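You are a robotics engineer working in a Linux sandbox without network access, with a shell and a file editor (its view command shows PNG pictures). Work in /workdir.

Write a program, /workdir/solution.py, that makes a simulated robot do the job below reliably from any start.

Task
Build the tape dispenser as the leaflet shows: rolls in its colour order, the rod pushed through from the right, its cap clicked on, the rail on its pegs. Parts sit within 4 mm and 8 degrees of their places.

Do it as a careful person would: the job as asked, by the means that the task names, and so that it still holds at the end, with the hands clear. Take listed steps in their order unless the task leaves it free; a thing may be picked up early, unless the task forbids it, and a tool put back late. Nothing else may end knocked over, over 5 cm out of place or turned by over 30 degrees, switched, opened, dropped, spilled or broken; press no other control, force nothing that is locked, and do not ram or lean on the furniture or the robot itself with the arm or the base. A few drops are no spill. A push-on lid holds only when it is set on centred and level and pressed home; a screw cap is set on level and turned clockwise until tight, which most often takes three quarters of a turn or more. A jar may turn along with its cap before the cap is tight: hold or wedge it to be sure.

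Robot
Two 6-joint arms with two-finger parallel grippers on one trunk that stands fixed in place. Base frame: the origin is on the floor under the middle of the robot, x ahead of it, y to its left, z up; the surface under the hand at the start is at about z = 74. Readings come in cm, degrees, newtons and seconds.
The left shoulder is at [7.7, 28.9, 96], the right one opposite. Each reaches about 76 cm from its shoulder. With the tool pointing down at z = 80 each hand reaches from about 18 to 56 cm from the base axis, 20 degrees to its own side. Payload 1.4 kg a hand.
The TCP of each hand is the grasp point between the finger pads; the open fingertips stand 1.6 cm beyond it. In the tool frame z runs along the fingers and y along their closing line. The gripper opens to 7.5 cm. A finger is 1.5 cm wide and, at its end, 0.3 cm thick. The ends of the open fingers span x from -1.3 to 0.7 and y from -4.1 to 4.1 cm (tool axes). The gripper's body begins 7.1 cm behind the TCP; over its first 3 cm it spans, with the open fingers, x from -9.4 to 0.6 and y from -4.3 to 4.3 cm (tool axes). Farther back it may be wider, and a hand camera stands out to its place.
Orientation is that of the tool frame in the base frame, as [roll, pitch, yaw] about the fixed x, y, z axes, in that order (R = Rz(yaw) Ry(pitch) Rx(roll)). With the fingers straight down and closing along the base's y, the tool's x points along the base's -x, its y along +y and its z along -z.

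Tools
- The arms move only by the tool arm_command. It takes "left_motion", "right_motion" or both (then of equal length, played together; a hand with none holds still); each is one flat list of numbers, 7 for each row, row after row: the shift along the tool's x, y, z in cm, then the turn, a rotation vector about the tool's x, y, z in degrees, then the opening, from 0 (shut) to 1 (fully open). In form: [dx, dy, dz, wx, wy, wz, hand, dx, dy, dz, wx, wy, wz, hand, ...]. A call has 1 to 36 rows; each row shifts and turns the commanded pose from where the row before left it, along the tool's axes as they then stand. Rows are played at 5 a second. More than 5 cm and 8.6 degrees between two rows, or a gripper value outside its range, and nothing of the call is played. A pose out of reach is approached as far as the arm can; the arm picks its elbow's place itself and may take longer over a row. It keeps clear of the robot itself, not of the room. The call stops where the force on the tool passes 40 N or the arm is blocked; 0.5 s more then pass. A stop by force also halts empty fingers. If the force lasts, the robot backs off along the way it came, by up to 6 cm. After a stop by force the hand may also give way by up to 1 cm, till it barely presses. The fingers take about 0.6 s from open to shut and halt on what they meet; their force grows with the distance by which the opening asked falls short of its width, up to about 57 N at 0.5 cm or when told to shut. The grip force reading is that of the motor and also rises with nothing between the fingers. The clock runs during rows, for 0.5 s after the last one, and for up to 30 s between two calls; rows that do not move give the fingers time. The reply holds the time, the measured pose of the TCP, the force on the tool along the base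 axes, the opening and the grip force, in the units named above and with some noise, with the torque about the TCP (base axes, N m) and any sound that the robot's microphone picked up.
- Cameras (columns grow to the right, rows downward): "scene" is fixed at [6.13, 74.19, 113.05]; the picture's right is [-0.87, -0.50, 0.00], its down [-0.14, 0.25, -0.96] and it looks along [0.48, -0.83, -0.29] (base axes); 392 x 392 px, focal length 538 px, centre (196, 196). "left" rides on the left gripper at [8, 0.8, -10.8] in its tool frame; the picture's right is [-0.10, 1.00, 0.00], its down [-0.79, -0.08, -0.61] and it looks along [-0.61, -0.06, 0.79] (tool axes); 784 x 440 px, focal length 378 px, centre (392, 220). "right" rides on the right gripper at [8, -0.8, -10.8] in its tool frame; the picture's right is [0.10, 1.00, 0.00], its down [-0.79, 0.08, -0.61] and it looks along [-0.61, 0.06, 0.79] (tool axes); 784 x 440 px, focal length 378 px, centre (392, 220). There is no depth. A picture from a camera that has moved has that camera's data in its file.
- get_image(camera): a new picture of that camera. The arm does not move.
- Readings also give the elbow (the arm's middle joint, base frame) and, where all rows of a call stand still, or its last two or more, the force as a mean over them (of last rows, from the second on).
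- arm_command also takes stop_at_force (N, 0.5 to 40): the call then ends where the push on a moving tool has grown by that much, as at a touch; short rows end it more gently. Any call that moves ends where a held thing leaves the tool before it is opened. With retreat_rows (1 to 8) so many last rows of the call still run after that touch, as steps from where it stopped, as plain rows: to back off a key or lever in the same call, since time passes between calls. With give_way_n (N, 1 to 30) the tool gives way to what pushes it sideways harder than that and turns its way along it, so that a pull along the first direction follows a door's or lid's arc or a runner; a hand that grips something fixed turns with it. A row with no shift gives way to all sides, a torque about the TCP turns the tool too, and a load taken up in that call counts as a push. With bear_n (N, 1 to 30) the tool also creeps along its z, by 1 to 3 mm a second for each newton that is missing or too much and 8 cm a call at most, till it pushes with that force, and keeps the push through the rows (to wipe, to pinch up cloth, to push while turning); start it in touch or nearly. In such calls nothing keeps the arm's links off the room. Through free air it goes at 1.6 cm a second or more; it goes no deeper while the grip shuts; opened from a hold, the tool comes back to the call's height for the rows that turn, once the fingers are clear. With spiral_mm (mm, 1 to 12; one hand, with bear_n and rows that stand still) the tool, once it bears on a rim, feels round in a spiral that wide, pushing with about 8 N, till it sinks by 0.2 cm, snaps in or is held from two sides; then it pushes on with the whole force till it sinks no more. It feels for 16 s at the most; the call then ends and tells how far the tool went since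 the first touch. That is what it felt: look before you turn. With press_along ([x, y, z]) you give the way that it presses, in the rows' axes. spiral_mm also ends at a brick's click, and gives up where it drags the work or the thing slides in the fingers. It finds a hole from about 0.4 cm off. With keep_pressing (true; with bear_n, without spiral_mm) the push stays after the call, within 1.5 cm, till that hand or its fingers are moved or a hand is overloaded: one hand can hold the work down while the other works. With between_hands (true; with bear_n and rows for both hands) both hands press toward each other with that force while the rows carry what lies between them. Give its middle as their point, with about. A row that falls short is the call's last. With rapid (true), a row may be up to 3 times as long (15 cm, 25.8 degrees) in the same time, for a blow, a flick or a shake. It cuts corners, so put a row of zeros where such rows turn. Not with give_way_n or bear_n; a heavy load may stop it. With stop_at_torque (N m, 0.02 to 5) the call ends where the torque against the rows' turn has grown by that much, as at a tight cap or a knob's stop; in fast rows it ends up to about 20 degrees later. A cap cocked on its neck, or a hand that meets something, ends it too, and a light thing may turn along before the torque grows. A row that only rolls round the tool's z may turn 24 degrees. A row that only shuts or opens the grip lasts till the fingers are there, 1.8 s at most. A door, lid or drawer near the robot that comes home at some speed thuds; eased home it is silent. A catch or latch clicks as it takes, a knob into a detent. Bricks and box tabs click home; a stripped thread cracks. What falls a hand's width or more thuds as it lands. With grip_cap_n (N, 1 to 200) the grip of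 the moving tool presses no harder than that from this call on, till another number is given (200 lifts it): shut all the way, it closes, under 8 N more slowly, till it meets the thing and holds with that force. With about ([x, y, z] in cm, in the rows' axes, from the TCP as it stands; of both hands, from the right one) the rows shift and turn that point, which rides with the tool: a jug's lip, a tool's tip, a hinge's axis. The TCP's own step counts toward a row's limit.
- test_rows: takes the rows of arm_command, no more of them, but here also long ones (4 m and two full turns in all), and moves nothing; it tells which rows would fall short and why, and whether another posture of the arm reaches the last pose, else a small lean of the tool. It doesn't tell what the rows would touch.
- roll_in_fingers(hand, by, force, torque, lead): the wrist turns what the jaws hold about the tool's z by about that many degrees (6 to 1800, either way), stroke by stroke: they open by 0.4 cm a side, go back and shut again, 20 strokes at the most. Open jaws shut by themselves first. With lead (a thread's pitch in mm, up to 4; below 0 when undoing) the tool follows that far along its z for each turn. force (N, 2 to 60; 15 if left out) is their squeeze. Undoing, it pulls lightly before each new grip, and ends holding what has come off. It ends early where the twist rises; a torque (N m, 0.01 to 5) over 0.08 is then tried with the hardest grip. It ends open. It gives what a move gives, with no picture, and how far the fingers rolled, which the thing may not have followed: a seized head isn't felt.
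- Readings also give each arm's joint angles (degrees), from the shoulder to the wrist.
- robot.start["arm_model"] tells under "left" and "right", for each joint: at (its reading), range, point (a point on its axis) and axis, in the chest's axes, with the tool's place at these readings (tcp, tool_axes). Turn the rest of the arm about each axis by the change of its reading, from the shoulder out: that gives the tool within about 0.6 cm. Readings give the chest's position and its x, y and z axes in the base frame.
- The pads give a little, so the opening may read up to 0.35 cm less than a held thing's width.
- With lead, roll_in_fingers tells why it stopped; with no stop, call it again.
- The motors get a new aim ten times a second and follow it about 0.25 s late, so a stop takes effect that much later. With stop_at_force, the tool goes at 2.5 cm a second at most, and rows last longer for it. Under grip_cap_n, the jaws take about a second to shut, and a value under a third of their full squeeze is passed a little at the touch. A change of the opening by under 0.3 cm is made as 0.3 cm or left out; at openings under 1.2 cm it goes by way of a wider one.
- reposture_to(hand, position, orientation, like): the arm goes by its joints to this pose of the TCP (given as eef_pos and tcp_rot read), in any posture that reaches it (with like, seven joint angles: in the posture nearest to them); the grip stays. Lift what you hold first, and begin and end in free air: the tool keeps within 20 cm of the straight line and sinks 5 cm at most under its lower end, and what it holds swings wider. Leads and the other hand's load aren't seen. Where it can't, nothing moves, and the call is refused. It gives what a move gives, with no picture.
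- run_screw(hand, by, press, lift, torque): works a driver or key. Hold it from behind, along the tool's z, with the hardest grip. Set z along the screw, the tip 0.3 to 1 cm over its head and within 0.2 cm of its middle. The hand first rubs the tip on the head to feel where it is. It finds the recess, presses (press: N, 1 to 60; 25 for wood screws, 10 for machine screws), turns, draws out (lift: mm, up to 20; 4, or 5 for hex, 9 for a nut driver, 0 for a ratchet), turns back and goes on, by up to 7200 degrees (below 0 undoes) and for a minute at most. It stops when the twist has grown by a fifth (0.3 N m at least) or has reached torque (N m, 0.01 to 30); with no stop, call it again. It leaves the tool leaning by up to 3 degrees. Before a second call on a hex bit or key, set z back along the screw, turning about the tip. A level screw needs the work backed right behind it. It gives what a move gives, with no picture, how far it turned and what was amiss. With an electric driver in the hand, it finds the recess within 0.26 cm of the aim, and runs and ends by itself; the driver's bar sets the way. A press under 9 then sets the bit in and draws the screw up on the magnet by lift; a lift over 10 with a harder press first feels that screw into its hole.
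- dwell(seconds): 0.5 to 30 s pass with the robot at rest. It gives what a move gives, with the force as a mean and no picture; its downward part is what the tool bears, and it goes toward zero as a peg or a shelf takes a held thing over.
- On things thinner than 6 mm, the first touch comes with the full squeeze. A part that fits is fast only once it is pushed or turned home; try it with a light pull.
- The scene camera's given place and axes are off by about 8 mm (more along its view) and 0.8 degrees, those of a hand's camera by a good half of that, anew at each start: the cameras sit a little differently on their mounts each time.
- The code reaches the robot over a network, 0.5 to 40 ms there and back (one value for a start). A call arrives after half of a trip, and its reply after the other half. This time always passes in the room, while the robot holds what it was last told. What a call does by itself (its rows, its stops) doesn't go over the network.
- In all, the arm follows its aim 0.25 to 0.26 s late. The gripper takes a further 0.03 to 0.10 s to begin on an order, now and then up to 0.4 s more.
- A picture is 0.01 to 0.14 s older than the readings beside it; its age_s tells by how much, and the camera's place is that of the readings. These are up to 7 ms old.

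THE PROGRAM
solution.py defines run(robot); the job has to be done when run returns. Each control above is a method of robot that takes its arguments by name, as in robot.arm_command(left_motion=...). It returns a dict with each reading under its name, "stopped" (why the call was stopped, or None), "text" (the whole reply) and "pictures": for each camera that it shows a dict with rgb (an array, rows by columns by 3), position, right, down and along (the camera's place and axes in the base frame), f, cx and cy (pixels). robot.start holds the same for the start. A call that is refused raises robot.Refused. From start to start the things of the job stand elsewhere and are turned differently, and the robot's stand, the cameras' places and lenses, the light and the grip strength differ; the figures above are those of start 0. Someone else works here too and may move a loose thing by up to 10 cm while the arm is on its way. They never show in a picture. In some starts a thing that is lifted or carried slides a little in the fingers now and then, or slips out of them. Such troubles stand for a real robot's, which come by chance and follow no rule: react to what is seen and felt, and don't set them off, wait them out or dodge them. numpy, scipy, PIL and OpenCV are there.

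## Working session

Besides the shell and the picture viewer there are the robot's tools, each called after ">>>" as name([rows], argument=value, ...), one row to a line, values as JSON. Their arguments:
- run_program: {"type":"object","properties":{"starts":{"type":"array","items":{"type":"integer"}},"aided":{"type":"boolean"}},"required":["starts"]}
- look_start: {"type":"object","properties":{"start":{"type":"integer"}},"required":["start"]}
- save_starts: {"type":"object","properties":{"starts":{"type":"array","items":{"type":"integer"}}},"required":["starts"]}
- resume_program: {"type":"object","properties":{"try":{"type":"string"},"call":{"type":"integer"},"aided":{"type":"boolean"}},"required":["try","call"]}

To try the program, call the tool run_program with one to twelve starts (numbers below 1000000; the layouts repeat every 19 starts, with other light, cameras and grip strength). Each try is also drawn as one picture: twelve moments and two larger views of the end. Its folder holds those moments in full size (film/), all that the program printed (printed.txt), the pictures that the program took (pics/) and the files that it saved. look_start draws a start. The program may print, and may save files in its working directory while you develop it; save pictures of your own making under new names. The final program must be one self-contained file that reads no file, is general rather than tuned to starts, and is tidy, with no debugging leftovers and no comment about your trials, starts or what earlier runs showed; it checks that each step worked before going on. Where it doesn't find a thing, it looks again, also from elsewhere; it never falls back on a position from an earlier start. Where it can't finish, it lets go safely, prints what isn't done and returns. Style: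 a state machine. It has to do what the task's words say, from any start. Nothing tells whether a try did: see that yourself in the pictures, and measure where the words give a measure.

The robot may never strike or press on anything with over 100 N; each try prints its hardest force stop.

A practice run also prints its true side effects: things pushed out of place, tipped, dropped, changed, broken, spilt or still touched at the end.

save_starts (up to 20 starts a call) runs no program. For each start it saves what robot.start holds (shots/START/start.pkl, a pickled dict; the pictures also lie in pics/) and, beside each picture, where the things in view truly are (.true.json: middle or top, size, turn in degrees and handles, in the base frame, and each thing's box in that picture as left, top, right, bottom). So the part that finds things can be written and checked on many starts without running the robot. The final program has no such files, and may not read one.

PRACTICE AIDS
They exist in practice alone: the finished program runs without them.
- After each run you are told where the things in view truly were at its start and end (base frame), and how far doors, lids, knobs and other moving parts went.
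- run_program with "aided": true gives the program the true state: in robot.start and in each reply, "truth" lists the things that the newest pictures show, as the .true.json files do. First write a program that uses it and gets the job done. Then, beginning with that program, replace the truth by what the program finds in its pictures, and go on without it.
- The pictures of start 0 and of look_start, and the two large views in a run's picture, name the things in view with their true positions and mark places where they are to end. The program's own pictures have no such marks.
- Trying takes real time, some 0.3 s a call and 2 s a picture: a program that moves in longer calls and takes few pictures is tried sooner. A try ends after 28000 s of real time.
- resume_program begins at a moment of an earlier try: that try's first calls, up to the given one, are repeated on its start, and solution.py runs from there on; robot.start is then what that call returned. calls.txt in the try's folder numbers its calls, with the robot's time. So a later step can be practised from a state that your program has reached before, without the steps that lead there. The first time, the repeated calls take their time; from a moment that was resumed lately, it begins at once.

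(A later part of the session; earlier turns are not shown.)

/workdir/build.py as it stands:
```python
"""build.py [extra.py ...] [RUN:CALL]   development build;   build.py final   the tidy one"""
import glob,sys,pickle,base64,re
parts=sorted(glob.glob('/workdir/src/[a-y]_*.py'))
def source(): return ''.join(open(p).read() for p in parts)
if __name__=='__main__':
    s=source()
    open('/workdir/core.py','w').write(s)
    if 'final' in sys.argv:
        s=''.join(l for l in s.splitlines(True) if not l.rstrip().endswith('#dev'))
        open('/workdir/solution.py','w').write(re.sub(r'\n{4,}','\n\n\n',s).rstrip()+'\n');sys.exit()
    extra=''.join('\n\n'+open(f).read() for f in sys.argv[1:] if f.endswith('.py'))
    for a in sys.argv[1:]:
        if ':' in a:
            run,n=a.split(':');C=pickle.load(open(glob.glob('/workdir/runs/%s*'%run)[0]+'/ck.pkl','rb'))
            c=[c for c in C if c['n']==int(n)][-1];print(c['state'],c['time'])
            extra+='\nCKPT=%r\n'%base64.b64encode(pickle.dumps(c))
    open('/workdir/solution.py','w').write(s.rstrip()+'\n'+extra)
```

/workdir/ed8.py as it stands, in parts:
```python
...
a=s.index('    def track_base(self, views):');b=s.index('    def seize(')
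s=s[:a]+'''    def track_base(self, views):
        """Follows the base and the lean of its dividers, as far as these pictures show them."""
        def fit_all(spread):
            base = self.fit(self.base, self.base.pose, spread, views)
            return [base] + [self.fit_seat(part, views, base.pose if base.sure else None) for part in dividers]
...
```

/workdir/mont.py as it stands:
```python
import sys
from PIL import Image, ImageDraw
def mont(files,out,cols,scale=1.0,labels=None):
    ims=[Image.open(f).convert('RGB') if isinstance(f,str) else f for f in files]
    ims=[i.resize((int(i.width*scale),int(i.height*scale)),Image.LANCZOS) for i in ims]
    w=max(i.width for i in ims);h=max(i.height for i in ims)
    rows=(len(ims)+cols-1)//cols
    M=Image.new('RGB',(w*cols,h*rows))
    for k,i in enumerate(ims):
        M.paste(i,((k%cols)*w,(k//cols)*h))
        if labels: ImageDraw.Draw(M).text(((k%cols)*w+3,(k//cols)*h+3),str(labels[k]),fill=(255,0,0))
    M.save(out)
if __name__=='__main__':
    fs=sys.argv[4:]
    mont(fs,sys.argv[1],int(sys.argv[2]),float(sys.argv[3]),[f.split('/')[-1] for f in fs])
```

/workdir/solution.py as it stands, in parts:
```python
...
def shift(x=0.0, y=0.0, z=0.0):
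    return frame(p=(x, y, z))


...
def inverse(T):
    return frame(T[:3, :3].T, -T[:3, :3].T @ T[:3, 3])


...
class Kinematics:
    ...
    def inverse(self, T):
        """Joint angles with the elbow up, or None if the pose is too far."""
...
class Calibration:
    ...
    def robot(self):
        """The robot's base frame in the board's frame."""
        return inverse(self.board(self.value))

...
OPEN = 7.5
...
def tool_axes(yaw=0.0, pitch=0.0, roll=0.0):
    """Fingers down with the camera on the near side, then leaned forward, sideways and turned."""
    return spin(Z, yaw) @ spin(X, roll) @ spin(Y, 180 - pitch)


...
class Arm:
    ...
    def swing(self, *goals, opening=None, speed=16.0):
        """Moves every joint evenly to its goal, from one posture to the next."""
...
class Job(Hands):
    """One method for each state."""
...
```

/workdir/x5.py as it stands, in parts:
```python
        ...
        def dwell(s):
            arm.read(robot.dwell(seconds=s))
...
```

```bash
cd /workdir && cat src/i_hands.py; cat src/b_kin.py
```

```text
# ---------------------------------------------------------------- handling parts

Grasp = collections.namedtuple("Grasp", "cost arm tool width opening")


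def pinch(point, yaw, pitch, roll=0.0):
    """The tool's pose with the middle between its fingertips at a point."""
    return shift(*point) @ spin(Y, -roll) @ tool_axes(yaw, pitch) @ shift(z=-1.6)


def first(option):
    return option[0]


class Hands(Scene):
    """Taking, carrying and setting down."""

    def effort(self, grasp, pose):
        """How awkward it is to hold a part at this pose, and a little over it."""
        tool = pose @ grasp.tool
        postures = [grasp.arm.joints(shift(z=z) @ tool) for z in (0, 4) if tool[2, 2] < -0.5]
        return sum(map(grasp.arm.strain, postures)) if postures and all(q is not None for q in postures) else np.inf

    def fits_round(self, grasp, pose):
        """Whether the open hand has room round a part that lies at this pose."""
        q = grasp.arm.joints(pose @ grasp.tool)
        return self.room(grasp.arm, q, grasp.opening, alone=True, enough=0.5) > 0.03

    def approaches(self, grasp, poses):
        """Those of the poses at which a hand can take a part like that, with their cost, the easiest first."""
        options = sorted(((self.effort(grasp, pose) + 4 * (1 - pose[2, 2]), pose) for pose in poses), key=first)
        return ((cost, pose) for cost, pose in options if cost < np.inf and self.fits_round(grasp, pose))

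    def choose(self, part, grasps, goals):
        """The easiest grasp that serves where the part lies and at all the goals; failing one, it is laid down anew."""
        for arm in self.arms:
            if arm.load is part:
                return arm.grasp
        grasps = [grasp._replace(cost=grasp.cost + sum(self.effort(grasp, goal) for goal in goals)) for grasp in grasps]
        grasps = [grasp for grasp in grasps if grasp.cost < np.inf]
        for _ in range(3 if grasps else 0):
            options = [(cost + grasp.cost, pose, grasp)
                       for grasp in grasps for cost, pose in self.approaches(grasp, part.alike())]
            if options:
                _, part.pose, grasp = min(options, key=first)
                note("chose", part.name, grasp.arm.hand, _, grasp.cost)  #dev
                return grasp
            spots = itertools.islice(self.handy_spots(part, grasps), 200 if part.round else 30)
            self.convey(part, self.handles(part), list(spots), 15)
        raise Trouble("no hand can take the %s as it lies" % part.name)

    def handy_spots(self, part, grasps):
        """Free spots, with their cost and the best first, at and round which one of the grasps can take the part."""
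        spots = self.spots(part, range(27, 50, 2), range(-27, 40, 3), range(0, 360, 15))
        costs = [min(self.effort(grasp, spot) for grasp in grasps) + 0.02 * apart(spot, part.pose)[0] for spot in spots]
        for cost, spot in sorted(zip(costs, spots), key=first):
            about = [shift(*way) @ spot for way in box((-0.5, 0.5), (-0.5, 0.5), (0,))]
            if cost < np.inf and self.is_free(part, spot, 1.5) and all(
                    any(any(self.approaches(grasp, [pose])) for grasp in grasps) for pose in about):
                yield cost, spot

    def handles(self, part):
        """All the grasps by which a loose part can be moved about or tipped over."""
        def either_way(cost, point, yaw, pitches, width, opening):
            return [Grasp(cost + abs(pitch) / 60, arm, pinch(point, yaw + turned, pitch), width, opening)
                    for arm in self.arms for turned in (0, 180) for pitch in pitches]

        if part is self.base:
            across = [grasp for y in CRADLES[1:4]
                      for grasp in either_way(abs(y) / 3, (AXIS_X, y, DECK + 0.45), 90, (0, 20, 35), 4.94, 6.6)]
            return across + either_way(1.5, (-0.4, 0, DECK + 0.45), 0, (0, 20, 35), 2.5, 3.0)
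        if part is self.rail:
            return either_way(0, (0, 0, 0), 90, (-10, 10, 30), 1.4, 3.2)
        if part is self.rod:
            return either_way(0, (0, -3, -0.6), 90, (0, 20), 1.0, 3.0)
        if part is self.cap:
            return (either_way(0, (0, 0, -0.4), 90, (10,), 2.4, 4.0)
                    + either_way(0, (0, 0, 0), 90, (-40, 50, 90), 2.4, 4.0))
        if part in self.rolls:
            return (either_way(0, (0, 0, 1.35), 0, (0, 20, 40), 2.5, 4.2)
                    + either_way(0, (0, 0, 0), 90, (-40, 50, 90), 4.4, 6.2))
        return [grasp._replace(tool=spin(X, -90) @ grasp.tool) for pitch in (0, -15, 15)
                for grasp in either_way(0, (0, 0, abs(pitch) / 100 - 0.13), 90, (pitch,), 5.6, 7.2)]

    def slid(self, part, fit, views):
        """Whether a long part fits better farther along its length, which its sides do not tell."""
        rivals = (self.fit(part, fit.pose @ shift(y=steps * PITCH), ALONG, views) for steps in (-3, -2, -1, 1, 2, 3))
        long = part in (self.base, self.rod, self.rail) and self.lies(part)
        rivals = list(rivals) if long else []  #dev
        if long: note("slid", fit.evidence, *[rival.evidence for rival in rivals])  #dev
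        return long and any(rival.evidence > fit.evidence + 10 for rival in rivals)

    def lies(self, part):
        return part.seat is None and all(arm.load is not part for arm in self.arms)

    def relocate(self, part, views, leeway=2.0):
        """Corrects the pose of a part that is within some leeway of where it was thought to be."""
        if part.seat is not None:
            self.track_base(views)
        adrift = not any(view.fixed for view in views)
        fit = self.fit(part, part.pose, np.hypot(part.spread, ADRIFT if adrift else 0), views)
        note("relocate", part.name, difference(part.pose, fit.pose) * [1, 1, 1, 57, 57, 57], fit.support, fit.count)  #dev
        if fit.support < 0.5 and fit.count < 25:   # hidden, or all but
            return
        if fit.support < 0.5 or apart(part.pose, fit.pose)[0] > leeway + adrift or self.slid(part, fit, views):
            raise Trouble("the %s is not where it was" % part.name)
        if part is self.base:
            self.set_base(fit.pose)
        self.book(part, fit.pose)

    def track_base(self, views):
        """Follows the base and the lean of its dividers, as far as these pictures show them."""
        def fit_all(spread):
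            base = self.fit(self.base, self.base.pose, spread, views)
            return [base] + [self.fit_seat(part, views, base.pose if base.sure else None) for part in dividers]

        def evidence(fits):
            return sum(fit.evidence for fit in fits)

        dividers = [part for part in self.dividers if part.seat is not None]
        fits = fit_all(STILL)
        if fits[0].support < 0.75:
            moved = fit_all(self.base.spread)
            if moved[0].sure and evidence(moved) > evidence(fits) + 10:
                fits = moved
        note("track", difference(self.base.pose, fits[0].pose)[[0, 1, 5]] * [1, 1, 57], fits[0].support, fits[0].count)  #dev
        LOG[-1] += " " + " ".join("%.1f/%.2f" % (np.degrees(rotvec(f.pose[:3, :3])[0]), f.support) for f in fits[1:])  #dev
        if evidence(fits) < 0:
            raise Trouble("the base is not where it was")
        if fits[0].sure:
            self.set_base(fits[0].pose)
        for part, fit in zip(dividers, fits[1:]):
            if fit.sure:
                self.book(part, fit.pose)

    def seize(self, part, grasp, force):
        """Closes a hand on a part, from above and after a last look at it."""
        arm = grasp.arm
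        top = max(highest(part.shape.at(part.pose)), 1.5)
        rise = shift(z=top + 1.5 - lowest(finger_solids(part.pose @ grasp.tool, 0)))
        for _ in range(3):
            self.travel(arm, arm.joints(rise @ part.pose @ grasp.tool), grasp.opening)
            self.relocate(part, [self.look(arm)], 0.7 if self.lies(part) else 2.5)
            if apart(arm.pose, rise @ part.pose @ grasp.tool)[0] < 2:
                break
        return self.close_on(part, grasp, part.pose @ grasp.tool, rise, force)

    def close_on(self, part, grasp, tool, rise, force):
        arm = grasp.arm
        arm.arrive(rise @ tool)
        arm.line(tool, free=False)
        note("at grasp", difference(tool, arm.pose) * [1, 1, 1, 57, 57, 57])  #dev
        if arm.pose[2, 3] - tool[2, 3] > 0.45 or apart(tool, arm.pose)[0] > (0.5 if part.seat is None else 0.8):
            arm.line(rise @ tool)
            raise Trouble("the fingers did not get round the %s" % part.name)
        for _ in range(3):
            miss = difference(np.eye(4), inverse(tool) @ arm.pose) * [1, 0, 1, 0, 1, 0]
            arm.grip(0, force)
            if arm.width < grasp.width + 0.2:
                break
            note("too wide", arm.width)  #dev
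            arm.grip(grasp.opening)   # the fingertips have closed on the rack
            arm.line(shift(z=0.2) @ arm.pose, free=False)
        arm.load, arm.hold, arm.grasp = part, inverse(grasp.tool @ nudge(np.eye(4), miss)), grasp
        note("gripped", arm.width, arm.reply[arm.hand + '_grip_force'], difference(tool, arm.pose) * [1, 1, 1, 57, 57, 57])  #dev
        self.check_grip(arm)
        arm.lag.doubt(0.5)
        return tool

    def take(self, part, grasp, force, lift):
        arm = grasp.arm
        if arm.load is part:
            return
        if not self.other(arm).load:
            self.park(self.other(arm))
        tool = self.seize(part, grasp, force)
        arm.origin = part.pose
        arm.reach(shift(z=lift) @ tool, 0.5)
        note("lifted", arm.width, difference(shift(z=lift) @ tool, arm.pose) * [1, 1, 1, 57, 57, 57], arm.reply[arm.hand + "_wrist_force"])  #dev
        self.check_grip(arm)

    def holds(self, arm):
        return -0.55 < arm.width - arm.grasp.width < 0.35

    def check_grip(self, arm):
        self.book(arm.load, arm.pose @ arm.hold)
        if not self.holds(arm):
            raise Trouble("the %s is not in the fingers" % arm.load.name)

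    def let_go(self, arm, rise, opening=None):
        """Opens the fingers a little and draws the hand up."""
        self.book(arm.load, arm.pose @ arm.hold)
        arm.relax()
        arm.grip(opening or arm.grasp.opening)
        arm.lag.doubt(0.5)
        arm.load = None
        arm.line(shift(z=rise) @ arm.pose)

    def sight_load(self, arm, views):
        """Corrects how the load sits in the fingers."""
        axes = arm.hold[:3, :3].T ** 2
        spread = np.r_[axes @ (0.35, 0.12, 0.35), axes @ (2, 5, 2)]
        fit = self.fit(arm.load, arm.pose @ arm.hold, spread, views, inverse(arm.hold)[:3, 3])
        note("hold", difference(arm.pose @ arm.hold, fit.pose) * [1, 1, 1, 57, 57, 57], fit.support, fit.count)  #dev
        if fit.support < 0.5:
            raise Trouble("the %s does not show in the fingers" % arm.load.name)
        arm.hold, arm.load.pose = inverse(arm.pose) @ fit.pose, fit.pose

    def poise(self, arm, goal, points, tolerance, way=-1.5 * Z, watcher=None):
        """Brings the load by eye to a pose, asked for anew after each look, until these points of it are right.

        Later corrections go only half the way, so that the hand does not chase the scatter of its looks.
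        """
        def miss(aim):
            return np.abs((apply(inverse(aim) @ arm.pose @ arm.hold, points) - points) / tolerance).max()

        for attempt in range(8):
            self.check_grip(arm)
            views = [self.look(arm)] + ([self.look(watcher)] if watcher else [])
            self.sight_load(arm, views)
            self.track_base(views)
            note("poise", (apply(inverse(goal()) @ arm.pose @ arm.hold, points) - points).ravel())  #dev
            if attempt and miss(goal()) < 1.1 + 0.07 * attempt ** 2:
                return
            aim = nudge(goal(), difference(goal(), arm.load.pose) * (0.5 if attempt > 1 else 0))
            for _ in range(6):
                arm.arrive(aim @ inverse(arm.hold), way)
                note("  trim", miss(aim), 0)  #dev
                if miss(aim) < 0.9:
                    break
        raise Trouble("the %s cannot be held steady over its place" % arm.load.name)

    def guide(self, arm, seats, speed):
        """Leads the load through poses on the base, and tells by how much it misses the last."""
        poses = [arm.pose] + [self.base.pose @ seat @ inverse(arm.hold) for seat in seats]
        steps = [step for a, b in zip(poses, poses[1:]) for step in between(a, b, speed)]
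        arm.follow(arm.through(poses[:1] + steps), free=False)
        miss = difference(self.base.pose @ seats[-1], arm.pose @ arm.hold)
        note("guided", miss * [1, 1, 1, 57, 57, 57])  #dev
        return miss[:3]

    def fit_seat(self, part, views, base=None):
        """How a part sits near its place on the base."""
        expected = (self.base.pose if base is None else base) @ part.place
        if part in self.dividers:
            return self.fit(part, expected, LEAN, views, HINGE)
        return self.fit(part, expected, CRADLED if part in self.rolls else SEATED, views)

    def check_seat(self, part, place, views):
        """Looks whether a part sits in its place on the base, and books it as built in."""
        part.place = place
        self.track_base(views)
        fit = self.fit_seat(part, views)
        far, angle = apart(self.base.pose @ place, fit.pose)
        note("seated", part.name, difference(self.base.pose @ place, fit.pose) * [1, 1, 1, 57, 57, 57], fit.support, fit.count)  #dev
        if fit.support < 0.5 or far > (0.6 if part in self.rolls else 0.45) or angle > 8:
            raise Trouble("the %s does not sit in its place" % part.name)
        part.pose, part.seat = fit.pose, inverse(self.base.pose) @ fit.pose

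    def carriage(self, part, grasp, start, goal):
        """The lowest clear way of a part to a goal on the mat, as a list of its poses."""
        arm, way, up = grasp.arm, goal[:3, 3] - start[:3, 3], start[:3, :3] @ goal[2, :3]
        tilt = unit(cross(up, Z)) * np.arccos(min(up[2], 1))
        short = wrap(yaw_of(goal @ inverse(frame(turn(tilt)) @ start)))
        for height, angle in itertools.product((2.2, 3.2, 4.8, 6.4, 9.2), (short, short - np.copysign(360, short))):
            count = int(max(np.linalg.norm(way) / 1.2, (abs(angle) + np.degrees(np.linalg.norm(tilt))) / 4)) + 4
            poses = [frame(turn(np.radians(s * angle) * Z) @ turn(s * tilt) @ start[:3, :3],
                           start[:3, 3] + s * way + height * Z) for s in np.linspace(0, 1, count)]
            path = [arm.joints(pose @ grasp.tool) for pose in poses]
            if all(q is not None for q in path) and np.abs(np.diff(path, axis=0)).max() < 15 and all(
                    self.room(arm, q, grasp.width, (part, inverse(grasp.tool)), True, 1.4) > 1.3 for q in path[::2]):
                return poses
        return None

    def spots(self, part, xs, ys, yaws, rest=None):
        """Poses in which a part lies on the mat; what can roll stays away from the rim."""
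        rest = frame((part.laid[0] if rest is None else rest)[:3, :3])
        rest[2, 3] = -lowest(part.shape.at(rest))
        poses = [self.spot(x, y, yaw) @ rest for x, y, yaw in itertools.product(xs, ys, yaws)]
        bounds = BOARD + 0.5 - 4 * part.round
        return [pose for pose in poses if (np.abs(apply(pose, part.shape.points)[:, :2]) < bounds).all()]

    def is_free(self, part, pose, gap):
        return clearance(part.shape.at(pose)[:2], self.bodies([part]) + [self.leaflet], gap) >= gap

    def free_spots(self, part, xs, ys, yaws, gap, rest=None):
        return [pose for pose in self.spots(part, xs, ys, yaws, rest) if self.is_free(part, pose, gap)]

    def put_down(self, arm):
        """Puts the load back where it was taken from, or else on a free spot."""
        part, grasp = arm.load, arm.grasp._replace(tool=inverse(arm.hold))
        spots = self.free_spots(part, range(26, 46, 4), range(-32, 33, 8), (yaw_of(part.pose),), 2)
        for pose in [arm.origin] * (arm.origin is not None) + spots:
            reached = self.effort(grasp, pose) < np.inf
            if reached and (pose is arm.origin or self.fits_round(grasp, shift(z=0.2) @ pose)):
                with contextlib.suppress(Trouble):
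                    self.travel(arm, arm.joints(shift(z=4) @ pose @ grasp.tool))
                    arm.arrive(shift(z=2) @ pose @ grasp.tool)
                    arm.line(pose @ grasp.tool, free=False)
                    return
        arm.line(shift(z=-self.height(arm, arm.q)) @ arm.pose, free=False, stop_at_force=20)

    def convey(self, part, grasps, goals, force):
        """Carries a part to the cheapest (cost, pose) goal, or to a stop from where another grasp gets there."""
        def stops():
            onward, lie = np.min([costs for costs, _ in ends], axis=0), min(itertools.chain(*starts), key=first)[1]
            xs = range(31 if part.round else 28, 46, 3)
            for pose in self.free_spots(part, xs, range(-30, 32, 4), range(0, 360, 30), 1.2, lie):
                there = efforts(pose)
                cramped = part.round and 6 - clearance(part.shape.at(pose), self.bodies([part]), 6)
                yield there + (there + onward).min() + 0.03 * apart(pose, goals[0][1])[0] + cramped, pose

        def efforts(pose):
            return np.array([grasp.cost / 2 + self.effort(grasp, pose) for grasp in grasps])

        starts = [list(self.approaches(grasp, part.alike())) for grasp in grasps]
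        ends = [(cost + efforts(pose), pose) for cost, pose in goals]
        for targets in (ends, stops()) if goals and any(starts) else ():
            options = [(before + cost + grasp.cost / 2 + part.round * apart(start, goal)[1] / 30, grasp, start, goal)
                       for costs, goal in targets for cost, grasp, ways in zip(costs, grasps, starts) if cost < np.inf
                       for before, start in ways]
            roomy = (option for option in sorted(options, key=first)[:800] if self.fits_round(option[1], option[3]))
            for _, grasp, start, goal in itertools.islice(roomy, 25):
                poses = self.carriage(part, grasp, start, goal)
                if poses:
                    note("convey", part.name, grasp.arm.hand, _, grasp.cost, grasp.width, goal[:3, 3], yaw_of(goal), poses[0][2, 3])  #dev
                    part.pose = start
                    return self.carry(part, grasp, poses, goal, force)
        raise Trouble("there is no way to carry the %s" % part.name)

    def carry(self, part, grasp, poses, goal, force):
        """Carries a part in short stretches, so as to feel in time what it meets; then it is put back."""
        arm, unloaded = grasp.arm, grasp.arm.lag.at(0)
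        try:
            self.take(part, grasp, force, poses[0][2, 3] - part.pose[2, 3])
            path = arm.through([pose @ grasp.tool for pose in poses])
            for stretch in np.array_split(path, len(path) // 7 + 1):
                arm.follow(stretch)
                self.check_grip(arm)
            arm.reach(poses[-1] @ grasp.tool, 0.4)
        except Trouble:
            if arm.load and self.holds(arm):
                self.put_down(arm)
                self.let_go(arm, 4)
            raise
        arm.line(goal @ grasp.tool, free=False)
        arm.lag.bias = unloaded
        note("down", difference(goal @ grasp.tool, arm.pose) * [1, 1, 1, 57, 57, 57])  #dev
        self.let_go(arm, 4)
        _, _, part.spread = min(part.rests[::-1], key=lambda rest: np.linalg.norm(np.abs(rest[0][2]) - np.abs(goal[2])))
        part.pose = goal
        self.relocate(part, [self.look(arm)])


# ---------------------------------------------------------------- arm model

JOINTS = [0, 1, 3, 4, 5, 6]


class Kinematics:
    """The arm as its motors know it, in the robot's base frame; angles in degrees."""

    def __init__(self, start, hand):
        model = start["arm_model"][hand]
        chest = frame(square_up(np.array(start["chest axes"]).T), start["chest position"])
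        self.at = np.array(model["at"], float)[JOINTS]
        self.limits = np.array(model["range"], float)[JOINTS]
        self.points = apply(chest, model["point"])[JOINTS]
        self.axes = np.array([unit(chest[:3, :3] @ model["axis"][j]) for j in JOINTS])
        self.tool = chest @ frame(square_up(np.array(model["tool_axes"]).T), model["tcp"])
        point, axis = self.points[5], self.axes[5]
        self.wrist = point + axis * ((self.points[4] - point) @ axis)
        self.wrist_in_tool = apply(inverse(self.tool), self.wrist)

    def chain(self, q):
        """The tool's pose and a point and the axis of every joint."""
        R, t, points, axes = EYE, np.zeros(3), [], []
        for point, axis, angle in zip(self.points, self.axes, np.radians(q - self.at)):
            points.append(R @ point + t)
            axes.append(R @ axis)
            R = R @ turn(axis * angle)
            t = points[-1] - R @ point
        return frame(R, t) @ self.tool, np.array(points), np.array(axes)

    def forward(self, q):
        return self.chain(q)[0]

    def jacobian(self, q):
        """Tool shift (cm) and turn (radians) for each degree of each joint."""
        T, points, axes = self.chain(q)
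        return np.radians(np.vstack([np.cross(axes, T[:3, 3] - points).T, axes.T]))

    def inverse(self, T):
        """Joint angles with the elbow up, or None if the pose is too far."""
        p, (up, pitch, _, _, sway, roll) = self.points, self.axes
        wrist = apply(T, self.wrist_in_tool)
        swing = angle_about(up, self.wrist - p[0], wrist - p[0])
        back = turn(-up * swing)
        wrist = p[0] + back @ (wrist - p[0])
        D = back @ T[:3, :3] @ self.tool[:3, :3].T
        side = pitch @ cross(sway, roll)
        lean = (np.arcsin(np.clip(pitch @ D @ roll, -1, 1)) - np.arcsin(pitch @ roll)) * np.sign(side)
        leaned = turn(sway * lean)
        total = angle_about(pitch, leaned @ roll, D @ roll)
        pitched = turn(pitch * total)
        twist = angle_about(roll, sway, (pitched @ leaned).T @ D @ sway)
        reach = wrist - pitched @ (self.wrist - p[3]) - p[1]
        upper, fore = p[2] - p[1], p[3] - p[2]
        bend = (reach @ reach - upper @ upper - fore @ fore) / (2 * np.linalg.norm(upper) * np.linalg.norm(fore))
        if abs(bend) > 1:
            return None
        rest = angle_about(pitch, upper, fore)
        elbow = np.sign(rest) * np.arccos(bend) - rest
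        shoulder = angle_about(pitch, upper + turn(pitch * elbow) @ fore, reach)
        q = self.at + np.degrees([swing, shoulder, elbow, total - shoulder - elbow, lean, twist])
        middle = self.limits.mean(1)
        return middle + wrap(q - middle)


class Calibration:
    """Where the hand truly is for given motor angles, learnt from the camera's fixes on the board.

    Its unknowns are the joints' zero errors, their sag under gravity, their play and the
    board's place. What they leave unexplained at the newest fix is applied near that fix.
    """

    MEAN = np.array([0] * 6 + [0.0, 0.3, 0.4, 0.3, 0.3, 0.0] + [0.18, 0, 0, 0, 0.04, 0.04] + [0] * 4, float)
    SPREAD = np.array([0.7, 1, 2, 2.5, 2.5, 4] + [0.01, 0.3, 0.4, 0.4, 0.4, 0.01] + [0.06, 0.02, 0.02, 0.02, 0.05, 0.05]
                      + [1.5, 1.5, 0.3, 2])
    NOISE = np.array([0.12, 0.12, 0.1, 0.005, 0.005, 0.004])
    GATE = 60   # the largest misfit that these unknowns explain

    def __init__(self, kinematics, board):
        self.kin = kinematics
        self.value = self.MEAN.copy()
        self.value[18:21] = board
        self.cov = np.diag(self.SPREAD ** 2)
        self.anchor, self.rest = None, np.zeros(6)

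    def gravity(self, q):
        T, points, axes = self.kin.chain(q)
        centres = [points[1:3].mean(0), points[2:4].mean(0), points[4], points[5] + 5 * T[:3, 2]]
        torque = np.zeros(6)
        for centre, mass, last in zip(centres, (1.0, 0.8, 0.5, 0.9), (1, 2, 3, 5)):
            arm = centre - points[:last + 1]
            torque[:last + 1] += 0.0981 * mass * (arm[:, 0] * axes[:last + 1, 1] - arm[:, 1] * axes[:last + 1, 0])
        return (torque - [0, 6, 4.7, 0.4, 0, 0]) * [1, 0.2, 1, 1, 1, 1]

    @staticmethod
    def board(value):
        return flat(value[18], value[19], value[21], value[20])

    @property
    def robot(self):
        """The robot's base frame in the board's frame."""
        return inverse(self.board(self.value))

    @staticmethod
    def offsets(value, gravity, side):
        return value[:6] + value[6:12] * gravity - value[12:18] * side

    def modelled(self, q, side, value=None, gravity=None):
        value = self.value if value is None else value
        gravity = self.gravity(q) if gravity is None else gravity
        return inverse(self.board(value)) @ self.kin.forward(q + self.offsets(value, gravity, side))

    def local(self, T):
        if self.anchor is None:
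            return np.zeros(6)
        far, angle = apart(self.anchor, T)
        return self.rest * np.exp(-(far / 20) ** 2 - (angle / 60) ** 2)

    def pose(self, q, side):
        T = self.modelled(q, side)
        return nudge(T, self.local(T))

    def joints(self, T, side=0.0):
        q = self.kin.inverse(self.board(self.value) @ nudge(T, -self.local(T)))
        return None if q is None else q - self.offsets(self.value, self.gravity(q), side)

    def linear(self, q, side):
        gravity = self.gravity(q)
        T = self.modelled(q, side, self.value, gravity)
        steps = np.eye(len(self.value)) * 0.01
        return T, np.array([difference(T, self.modelled(q, side, self.value + s, gravity)) for s in steps]).T / 0.01

    def misfit(self, q, side, poses):
        """Squared Mahalanobis distance of each of these true poses from the expected one."""
        T, H = self.linear(q, side)
        weight = np.linalg.inv(H @ self.cov @ H.T + np.diag((1.5 * self.NOISE) ** 2))
        errors = np.array([difference(T, P) for P in poses])
        return np.einsum("ni,ij,nj->n", errors, weight, errors)

    def learn(self, q, side, true):
        before = self.value.copy()
        if self.misfit(q, side, [true])[0] > self.GATE:   # the board has been pushed
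            note("BOARD", self.misfit(q, side, [true])[0], difference(self.modelled(q, side), true))  #dev
            self.cov[18:, 18:] += np.diag([5.0, 5.0, 0.0, 6.0]) ** 2
        for _ in range(2):
            T, H = self.linear(q, side)
            gain = self.cov @ H.T @ np.linalg.inv(H @ self.cov @ H.T + np.diag(self.NOISE ** 2))
            self.value = before + gain @ (difference(T, true) + H @ (self.value - before))
        self.cov = self.cov - gain @ H @ self.cov
        self.cov = (self.cov + self.cov.T) / 2

    def pin(self, q, side, true):
        self.anchor, self.rest = true, difference(self.modelled(q, side), true)
```

```bash
cd /workdir && cat > xexp.py <<'EOF'
def run(robot):
    job = Job(robot)
    arm = job.left
    def shot(tag):
        p = robot.get_image(camera="left")["pictures"]["left"]
        rgb = np.asarray(p["rgb"])[..., :3]
        print(tag, "median", np.median(rgb.reshape(-1, 3), 0), "sat", round(float((rgb.min(2) > 245).mean()), 3), "palm", rgb[385:400, 440:540].reshape(-1, 3).mean(0).round(), [k for k in p if k != "rgb"] if tag == "a0" else "")
    for i in range(3):
        shot("a%d" % i)
    robot.dwell(seconds=10)
    shot("dwell")
    for x, y, z, yaw, pitch in ((26, 26, 99, 0, -5), (33, 18, 88, -60, 0), (33, 30, 84, 0, 0), (28, 30, 100, 0, 45), (24, 30, 98, 0, -35), (26, 26, 99, 0, -5)):
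        q = arm.kin.inverse(shift(x, y, z) @ tool_axes(yaw, pitch))
        arm.swing(q, opening=0 if z == 84 else OPEN)
        shot((x, y, z, yaw, pitch))
        robot.dwell(seconds=3)
        shot("  again")
EOF
python3 build.py xexp.py && tail -5 solution.py && cat xdev.py | head -60
```

```text
        q = arm.kin.inverse(shift(x, y, z) @ tool_axes(yaw, pitch))
        arm.swing(q, opening=0 if z == 84 else OPEN)
        shot((x, y, z, yaw, pitch))
        robot.dwell(seconds=3)
        shot("  again")
import pickle,traceback,glob,copy
class Proxy:
    def __init__(s,robot): s.r=robot;s.n=0;s.start=robot.start;s.Refused=robot.Refused;s.time=robot.start['time']
    def __getattr__(s,k):
        f=getattr(s.r,k)
        def g(**kw):
            s.n+=1;out=f(**kw);s.time=out.get('time',s.time);return out
        return g
CK=[]
def tru(J,tag):
    a=getattr(J,'right',J);R=a.robot
    if 'truth' not in a.reply: return
    t=R.get_image(camera='left')['truth']+R.get_image(camera='right')['truth']
    get=lambda n:sorted({tuple(x['centre']):x for x in t if x['name']==n}.values(),key=lambda x:x['centre'][1])
    if not get('dispenser base'): return
    b=get('dispenser base')[0];B=inverse(flat(*b['centre'][:2],wrap(b['yaw']+90,180),74.88))
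    rel=lambda x,ref:'(%.1f %.1f %.1f/%s)'%(*(apply(B,x['centre'])-ref),x.get('tilt'))
    out=[rel(d,(AXIS_X,SLOTS[np.abs(SLOTS-apply(B,d['centre'])[1]).argmin()],AXIS_Z)) for d in get('divider')]
    for n,S in(('dispenser rod',ROD_SEAT),('end cap',CAP_SEAT),('front rail',RAIL_SEAT)):
        out+=[n.split()[-1]+rel(x,S[:3,3]) for x in get(n) if np.abs(apply(B,x['centre'])-S[:3,3])[[0,2]].max()<4]
    out+=['rolls']+['%.1f'%min(apply(B,d['centre'])[1]-CRADLES,key=abs) for d in get('washi tape')]
    note('TRUE',tag,b['centre'][:2],b['yaw'],*out)
def checkpoint(J,state):
    P=J.left.robot
    arms=[dict(cal={k:getattr(a.cal,k) for k in('value','cov','anchor','rest')},lag=dict(a.lag.__dict__),f={k:getattr(a,k) for k in('q','slack','mount','aim','opening','hold','width','origin')},load=a.load and J.parts.index(a.load),grasp=a.grasp and a.grasp._replace(arm=None)._asdict()) for a in J.arms]
    job={k:v for k,v in J.__dict__.items() if isinstance(v,(int,float,bool,str,tuple,type(None),collections.Counter)) and k not in('arms','leaflet') and not isinstance(v,Grasp)}
    CK.append(copy.deepcopy(dict(sheet=J.leaflet[1] if J.leaflet[0] is STAND else None,n=P.n,time=P.time,state=state,arms=arms,job=job,parts=[(p.pose,p.spread,p.seat,p.place) for p in J.parts],racks=[(s.points,T) for s,T in J.racks],start={k:v for k,v in J.start.items() if k not in('pictures','truth')})))
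    note('==',state,'call',P.n,'t',P.time)
def restore(P):
    now=P.start
    import base64
    c=pickle.loads(base64.b64decode(CKPT))
    assert abs(c['time']-now['time'])<3,(c['time'],now['time'])
    P.start=c['start'];P.n=c['n'];J=Job(P);c['job'].pop('leaflet',None);J.__dict__.update(c['job']);J.lookouts=[]
    if c.get('sheet') is not None: J.leaflet=STAND,c['sheet']
    for a,d in zip(J.arms,c['arms']):
        a.cal.__dict__.update(d['cal']);a.lag.__dict__.update(d['lag']);a.__dict__.update(d['f']);a.read(now)
        a.load=None if d['load'] is None else J.parts[d['load']];a.grasp=d['grasp'] and Grasp(**d['grasp'])._replace(arm=a)
        for g in(J.head_grasp,J.cap_grasp):
            if a.grasp and np.allclose(a.grasp.tool,g.tool): a.grasp=g
    for p,d in zip(J.parts,c['parts']): p.pose,p.spread,p.seat,p.place=(*d,None)[:4]
    for p in J.dividers:
        if p.seat is not None: p.place=shift(AXIS_X,SLOTS[np.abs(SLOTS-p.seat[1,3]).argmin()],AXIS_Z)
    J.racks=[(Solid(p),T) for p,T in c['racks']]
    return J,c['state']
def run(robot):
    P=Proxy(robot)
    try:
        J,state=restore(P) if robot.start['time']>0.5 else (Job(P),'get_bearings')
        if 'experiment' in globals(): experiment(J,state)
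        else: J.run(state if hasattr(J,state) else J.next_state())
        checkpoint(J,'end')
    except Exception: print(traceback.format_exc()[-500:])
    open('log.txt','w').write('\n'.join(LOG))
    for n,o in(('keep',KEEP),('trace',TRACE),('ck',CK)): pickle.dump(o,open(n+'.pkl','wb'))
```

>>> run_program(starts=[195])

```text
start 195: the program ran to its end; ended at 51 s after 29 calls; force stops 0; side effects: none; picture: runs/101_start195/film.png
truly, at the start (base frame, cm): dispenser base middle [49.4, 2.8, 76.8], turned -178.0 degrees; divider middle [49.0, 33.1, 78.5], turned -89.0 degrees; divider middle [49.1, 29.1, 78.5], turned -89.0 degrees; divider middle [49.2, 25.1, 78.5], turned -89.0 degrees; divider middle [49.2, 21.1, 78.5], turned -89.0 degrees; divider middle [49.3, 17.1, 78.5], turned -89.0 degrees; divider middle [49.4, 13.1, 78.5], turned -89.0 degrees; washi tape middle [36.8, -32.9, 77.2], turned -175.0 degrees; washi tape middle [37.0, -44.1, 77.2], turned -175.0 degrees; washi tape middle [36.6, -21.7, 77.2], turned -175.0 degrees; washi tape middle [36.9, -38.5, 77.2], turned -175.0 degrees; washi tape middle [36.7, -27.3, 77.2], turned -175.0 degrees; dispenser rod middle [54.8, -32.0, 76.2], turned -94.0 degrees; front rail middle [32.9, -9.7, 76.3], turned -89.0 degrees; end cap middle [36.3, 16.8, 76.2], turned -89.0 degrees; blue project board middle [41.7, -5.6, 75.1], turned -89.0 degrees
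truly, at the end (base frame, cm): dispenser base middle [49.4, 2.8, 76.8], turned -178.0 degrees; divider middle [49.0, 33.1, 78.5], turned -89.0 degrees; divider middle [49.1, 29.1, 78.5], turned -89.0 degrees; divider middle [49.2, 25.1, 78.5], turned -89.0 degrees; divider middle [49.2, 21.1, 78.5], turned -89.0 degrees; divider middle [49.3, 17.1, 78.5], turned -89.0 degrees; divider middle [49.4, 13.1, 78.5], turned -89.0 degrees; washi tape middle [36.8, -32.9, 77.2], turned -175.0 degrees; washi tape middle [37.0, -44.1, 77.2], turned -175.0 degrees; washi tape middle [36.6, -21.7, 77.2], turned -175.0 degrees; washi tape middle [36.9, -38.5, 77.2], turned -175.0 degrees; washi tape middle [36.7, -27.3, 77.2], turned -175.0 degrees; dispenser rod middle [54.8, -32.0, 76.2], turned -94.0 degrees; front rail middle [32.9, -9.7, 76.3], turned -89.0 degrees; end cap middle [36.3, 16.8, 76.2], turned -89.0 degrees; blue project board middle [41.7, -5.6, 75.1], turned -89.0 degrees
a0 median [255. 255. 255.] sat 0.891 palm [254. 254. 254.] ['position', 'right', 'down', 'along', 'f', 'cx', 'cy', 'age_s']
a1 median [255. 255. 254.] sat 0.832 palm [248. 244. 247.] 
a2 median [255. 254. 254.] sat 0.805 palm [243. 238. 241.] 
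dwell median [254. 254. 254.] sat 0.764 palm [223. 219. 222.] 
(26, 26, 99, 0, -5) median [254. 254. 254.] sat 0.796 palm [238. 235. 240.] 
  again median [255. 255. 255.] sat 0.812 palm [243. 240. 246.] 
(33, 18, 88, -60, 0) median [254. 254. 254.] sat 0.745 palm [204. 197. 194.] 
  again median [254. 254. 254.] sat 0.697 palm [187. 180. 178.] 
(33, 30, 84, 0, 0) median [255. 255. 255.] sat 0.814 palm [145. 143. 143.] 
  again median [255. 255. 255.] sat 0.819 palm [148. 146. 146.] 
(28, 30, 100, 0, 45) median [255. 255. 254.] sat 0.792 palm [156. 152. 156.] 
  again median [255. 255. 254.] sat 0.811 palm [174. 169. 173.] 
(24, 30, 98, 0, -35) median [255. 255. 255.] sat 0.869 palm [254. 254. 254.] 
  again median [255. 255. 255.] sat 0.851 palm [254. 254. 254.] 
(26, 26, 99, 0, -5) median [255. 255. 255.] sat 0.883 palm [254. 254. 254.] 
  again median [255. 255. 255.] sat 0.837 palm [252. 249. 253.]
```

```bash
cd /workdir && cat > t106.py <<'EOF'
from dbg import *
import glob
fs=sorted(glob.glob('runs/101_start195/pics/*_left.png'));print(len(fs),[f[-12:-9] for f in fs])
mont([Image.open(f) for f in fs],'v/a.png',4,0.5,[f[-12:-9] for f in fs])
EOF
python3 t106.py; cat runs/101_start195/calls.txt | tr '\n' ';'
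```

```text
17 ['000', '001', '002', '003', '006', '008', '011', '013', '016', '018', '021', '023', '026', '028', '031', '033', '036']
1 0.0 s get_image;2 0.1 s get_image;3 0.1 s get_image;4 10.6 s dwell;5 10.6 s get_image;6 13.8 s arm_command;7 13.8 s get_image;8 17.3 s dwell;9 17.3 s get_image;10 21.0 s arm_command;11 21.0 s get_image;12 24.6 s dwell;13 24.6 s get_image;14 28.3 s arm_command;15 28.3 s get_image;16 31.9 s dwell;17 31.9 s get_image;18 35.0 s arm_command;19 35.0 s get_image;20 38.5 s dwell;21 38.5 s get_image;22 42.1 s arm_command;23 42.1 s get_image;24 45.6 s dwell;25 45.6 s get_image;26 47.3 s arm_command;27 47.4 s get_image;28 50.9 s dwell;29 50.9 s get_image;
```

View /workdir/v/a.png

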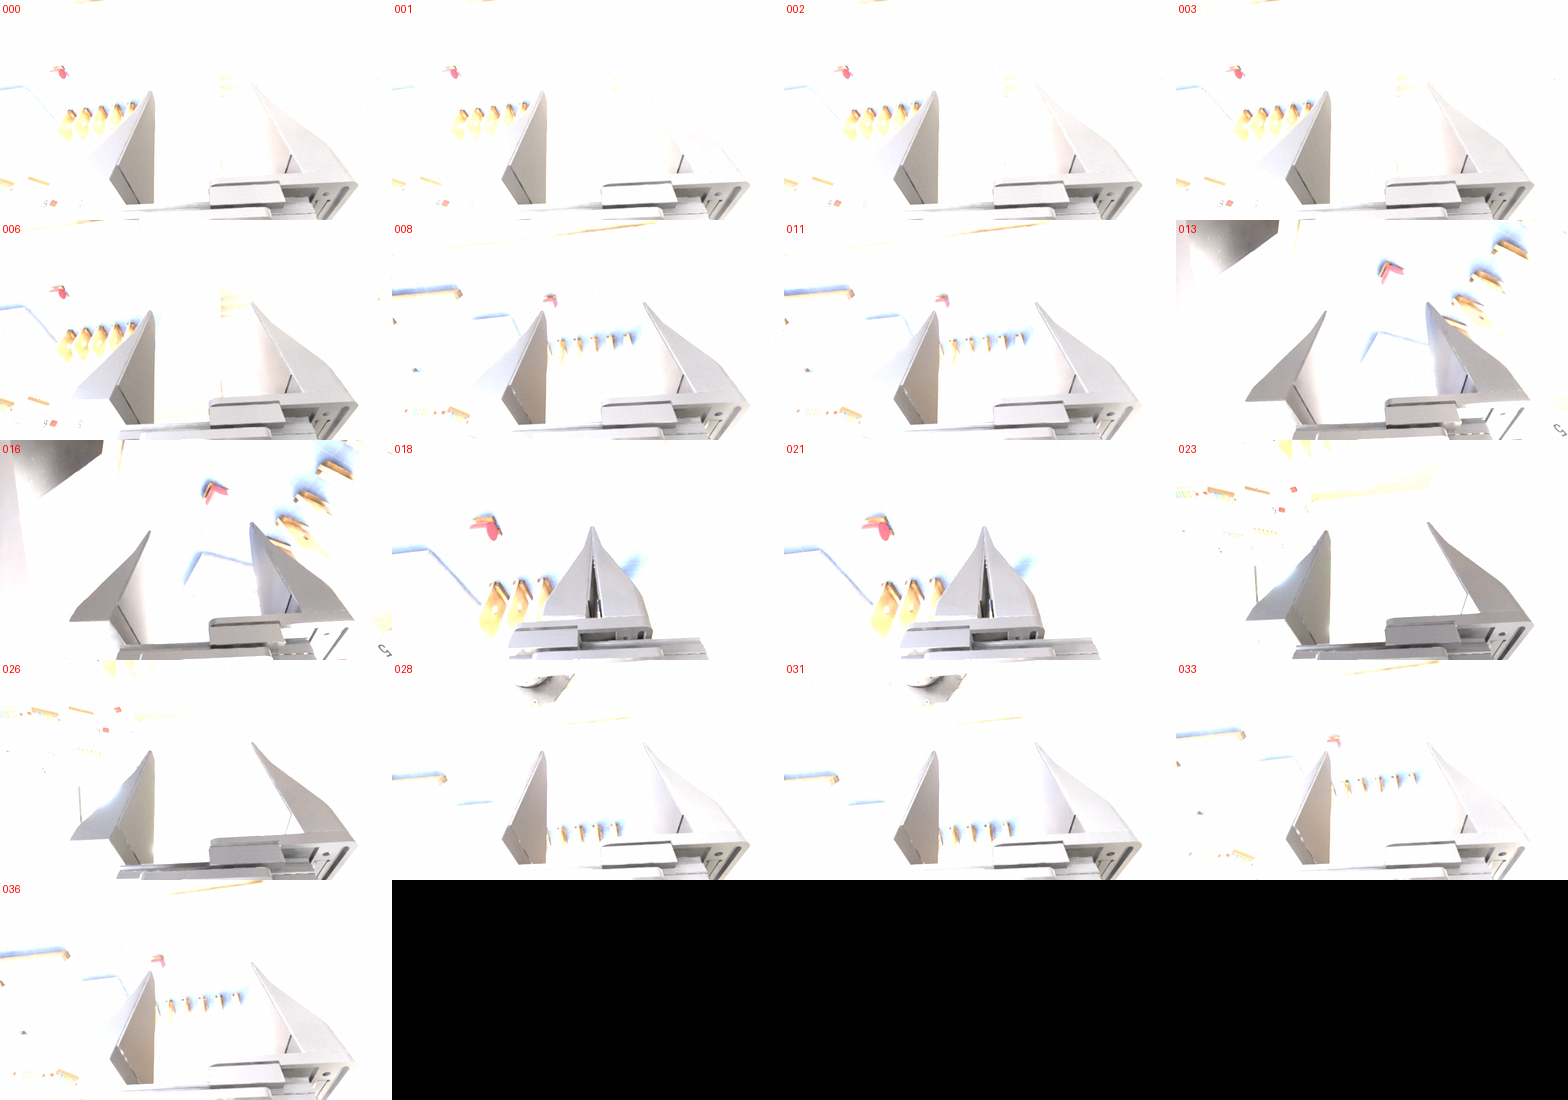

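>>> save_starts(starts=[400,401,402,403,404,405,406,407,408,409,410,411,412,413,414,415,416,417,418,419])

```text
shots/400: start.pkl, pics/000_scene.true.json, pics/000_right.true.json, pics/000_left.true.json
shots/401: start.pkl, pics/000_scene.true.json, pics/000_right.true.json, pics/000_left.true.json
shots/402: start.pkl, pics/000_scene.true.json, pics/000_right.true.json, pics/000_left.true.json
shots/403: start.pkl, pics/000_scene.true.json, pics/000_right.true.json, pics/000_left.true.json
shots/404: start.pkl, pics/000_scene.true.json, pics/000_right.true.json, pics/000_left.true.json
shots/405: start.pkl, pics/000_scene.true.json, pics/000_right.true.json, pics/000_left.true.json
shots/406: start.pkl, pics/000_scene.true.json, pics/000_right.true.json, pics/000_left.true.json
shots/407: start.pkl, pics/000_scene.true.json, pics/000_right.true.json, pics/000_left.true.json
shots/408: start.pkl, pics/000_scene.true.json, pics/000_right.true.json, pics/000_left.true.json
shots/409: start.pkl, pics/000_scene.true.json, pics/000_right.true.json, pics/000_left.true.json
shots/410: start.pkl, pics/000_scene.true.json, pics/000_right.true.json, pics/000_left.true.json
shots/411: start.pkl, pics/000_scene.true.json, pics/000_right.true.json, pics/000_left.true.json
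shots/412: start.pkl, pics/000_scene.true.json, pics/000_right.true.json, pics/000_left.true.json
shots/413: start.pkl, pics/000_scene.true.json, pics/000_right.true.json, pics/000_left.true.json
shots/414: start.pkl, pics/000_scene.true.json, pics/000_right.true.json, pics/000_left.true.json
shots/415: start.pkl, pics/000_scene.true.json, pics/000_right.true.json, pics/000_left.true.json
shots/416: start.pkl, pics/000_scene.true.json, pics/000_right.true.json, pics/000_left.true.json
shots/417: start.pkl, pics/000_scene.true.json, pics/000_right.true.json, pics/000_left.true.json
shots/418: start.pkl, pics/000_scene.true.json, pics/000_right.true.json, pics/000_left.true.json
shots/419: start.pkl, pics/000_scene.true.json, pics/000_right.true.json, pics/000_left.true.json
```

>>> save_starts(starts=[420,421,422,423,424,425,426,427,428,429,430,431,432,433,434,435,436,437,438,439])

```text
shots/420: start.pkl, pics/000_scene.true.json, pics/000_right.true.json, pics/000_left.true.json
shots/421: start.pkl, pics/000_scene.true.json, pics/000_right.true.json, pics/000_left.true.json
shots/422: start.pkl, pics/000_scene.true.json, pics/000_right.true.json, pics/000_left.true.json
shots/423: start.pkl, pics/000_scene.true.json, pics/000_right.true.json, pics/000_left.true.json
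shots/424: start.pkl, pics/000_scene.true.json, pics/000_right.true.json, pics/000_left.true.json
shots/425: start.pkl, pics/000_scene.true.json, pics/000_right.true.json, pics/000_left.true.json
shots/426: start.pkl, pics/000_scene.true.json, pics/000_right.true.json, pics/000_left.true.json
shots/427: start.pkl, pics/000_scene.true.json, pics/000_right.true.json, pics/000_left.true.json
shots/428: start.pkl, pics/000_scene.true.json, pics/000_right.true.json, pics/000_left.true.json
shots/429: start.pkl, pics/000_scene.true.json, pics/000_right.true.json, pics/000_left.true.json
shots/430: start.pkl, pics/000_scene.true.json, pics/000_right.true.json, pics/000_left.true.json
shots/431: start.pkl, pics/000_scene.true.json, pics/000_right.true.json, pics/000_left.true.json
shots/432: start.pkl, pics/000_scene.true.json, pics/000_right.true.json, pics/000_left.true.json
shots/433: start.pkl, pics/000_scene.true.json, pics/000_right.true.json, pics/000_left.true.json
shots/434: start.pkl, pics/000_scene.true.json, pics/000_right.true.json, pics/000_left.true.json
shots/435: start.pkl, pics/000_scene.true.json, pics/000_right.true.json, pics/000_left.true.json
shots/436: start.pkl, pics/000_scene.true.json, pics/000_right.true.json, pics/000_left.true.json
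shots/437: start.pkl, pics/000_scene.true.json, pics/000_right.true.json, pics/000_left.true.json
shots/438: start.pkl, pics/000_scene.true.json, pics/000_right.true.json, pics/000_left.true.json
shots/439: start.pkl, pics/000_scene.true.json, pics/000_right.true.json, pics/000_left.true.json
```

>>> save_starts(starts=[440,441,442,443,444,445,446,447,448,449,450,451,452,453,454,455,456,457,458,459])

```text
shots/440: start.pkl, pics/000_scene.true.json, pics/000_right.true.json, pics/000_left.true.json
shots/441: start.pkl, pics/000_scene.true.json, pics/000_right.true.json, pics/000_left.true.json
shots/442: start.pkl, pics/000_scene.true.json, pics/000_right.true.json, pics/000_left.true.json
shots/443: start.pkl, pics/000_scene.true.json, pics/000_right.true.json, pics/000_left.true.json
shots/444: start.pkl, pics/000_scene.true.json, pics/000_right.true.json, pics/000_left.true.json
shots/445: start.pkl, pics/000_scene.true.json, pics/000_right.true.json, pics/000_left.true.json
shots/446: start.pkl, pics/000_scene.true.json, pics/000_right.true.json, pics/000_left.true.json
shots/447: start.pkl, pics/000_scene.true.json, pics/000_right.true.json, pics/000_left.true.json
shots/448: start.pkl, pics/000_scene.true.json, pics/000_right.true.json, pics/000_left.true.json
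shots/449: start.pkl, pics/000_scene.true.json, pics/000_right.true.json, pics/000_left.true.json
shots/450: start.pkl, pics/000_scene.true.json, pics/000_right.true.json, pics/000_left.true.json
shots/451: start.pkl, pics/000_scene.true.json, pics/000_right.true.json, pics/000_left.true.json
shots/452: start.pkl, pics/000_scene.true.json, pics/000_right.true.json, pics/000_left.true.json
shots/453: start.pkl, pics/000_scene.true.json, pics/000_right.true.json, pics/000_left.true.json
shots/454: start.pkl, pics/000_scene.true.json, pics/000_right.true.json, pics/000_left.true.json
shots/455: start.pkl, pics/000_scene.true.json, pics/000_right.true.json, pics/000_left.true.json
shots/456: start.pkl, pics/000_scene.true.json, pics/000_right.true.json, pics/000_left.true.json
shots/457: start.pkl, pics/000_scene.true.json, pics/000_right.true.json, pics/000_left.true.json
shots/458: start.pkl, pics/000_scene.true.json, pics/000_right.true.json, pics/000_left.true.json
shots/459: start.pkl, pics/000_scene.true.json, pics/000_right.true.json, pics/000_left.true.json
```

>>> save_starts(starts=[460,461,462,463,464,465,466,467,468,469,470,471,472,473,474,475,476,477,478,479])

```text
shots/460: start.pkl, pics/000_scene.true.json, pics/000_right.true.json, pics/000_left.true.json
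shots/461: start.pkl, pics/000_scene.true.json, pics/000_right.true.json, pics/000_left.true.json
shots/462: start.pkl, pics/000_scene.true.json, pics/000_right.true.json, pics/000_left.true.json
shots/463: start.pkl, pics/000_scene.true.json, pics/000_right.true.json, pics/000_left.true.json
shots/464: start.pkl, pics/000_scene.true.json, pics/000_right.true.json, pics/000_left.true.json
shots/465: start.pkl, pics/000_scene.true.json, pics/000_right.true.json, pics/000_left.true.json
shots/466: start.pkl, pics/000_scene.true.json, pics/000_right.true.json, pics/000_left.true.json
shots/467: start.pkl, pics/000_scene.true.json, pics/000_right.true.json, pics/000_left.true.json
shots/468: start.pkl, pics/000_scene.true.json, pics/000_right.true.json, pics/000_left.true.json
shots/469: start.pkl, pics/000_scene.true.json, pics/000_right.true.json, pics/000_left.true.json
shots/470: start.pkl, pics/000_scene.true.json, pics/000_right.true.json, pics/000_left.true.json
shots/471: start.pkl, pics/000_scene.true.json, pics/000_right.true.json, pics/000_left.true.json
shots/472: start.pkl, pics/000_scene.true.json, pics/000_right.true.json, pics/000_left.true.json
shots/473: start.pkl, pics/000_scene.true.json, pics/000_right.true.json, pics/000_left.true.json
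shots/474: start.pkl, pics/000_scene.true.json, pics/000_right.true.json, pics/000_left.true.json
shots/475: start.pkl, pics/000_scene.true.json, pics/000_right.true.json, pics/000_left.true.json
shots/476: start.pkl, pics/000_scene.true.json, pics/000_right.true.json, pics/000_left.true.json
shots/477: start.pkl, pics/000_scene.true.json, pics/000_right.true.json, pics/000_left.true.json
shots/478: start.pkl, pics/000_scene.true.json, pics/000_right.true.json, pics/000_left.true.json
shots/479: start.pkl, pics/000_scene.true.json, pics/000_right.true.json, pics/000_left.true.json
```

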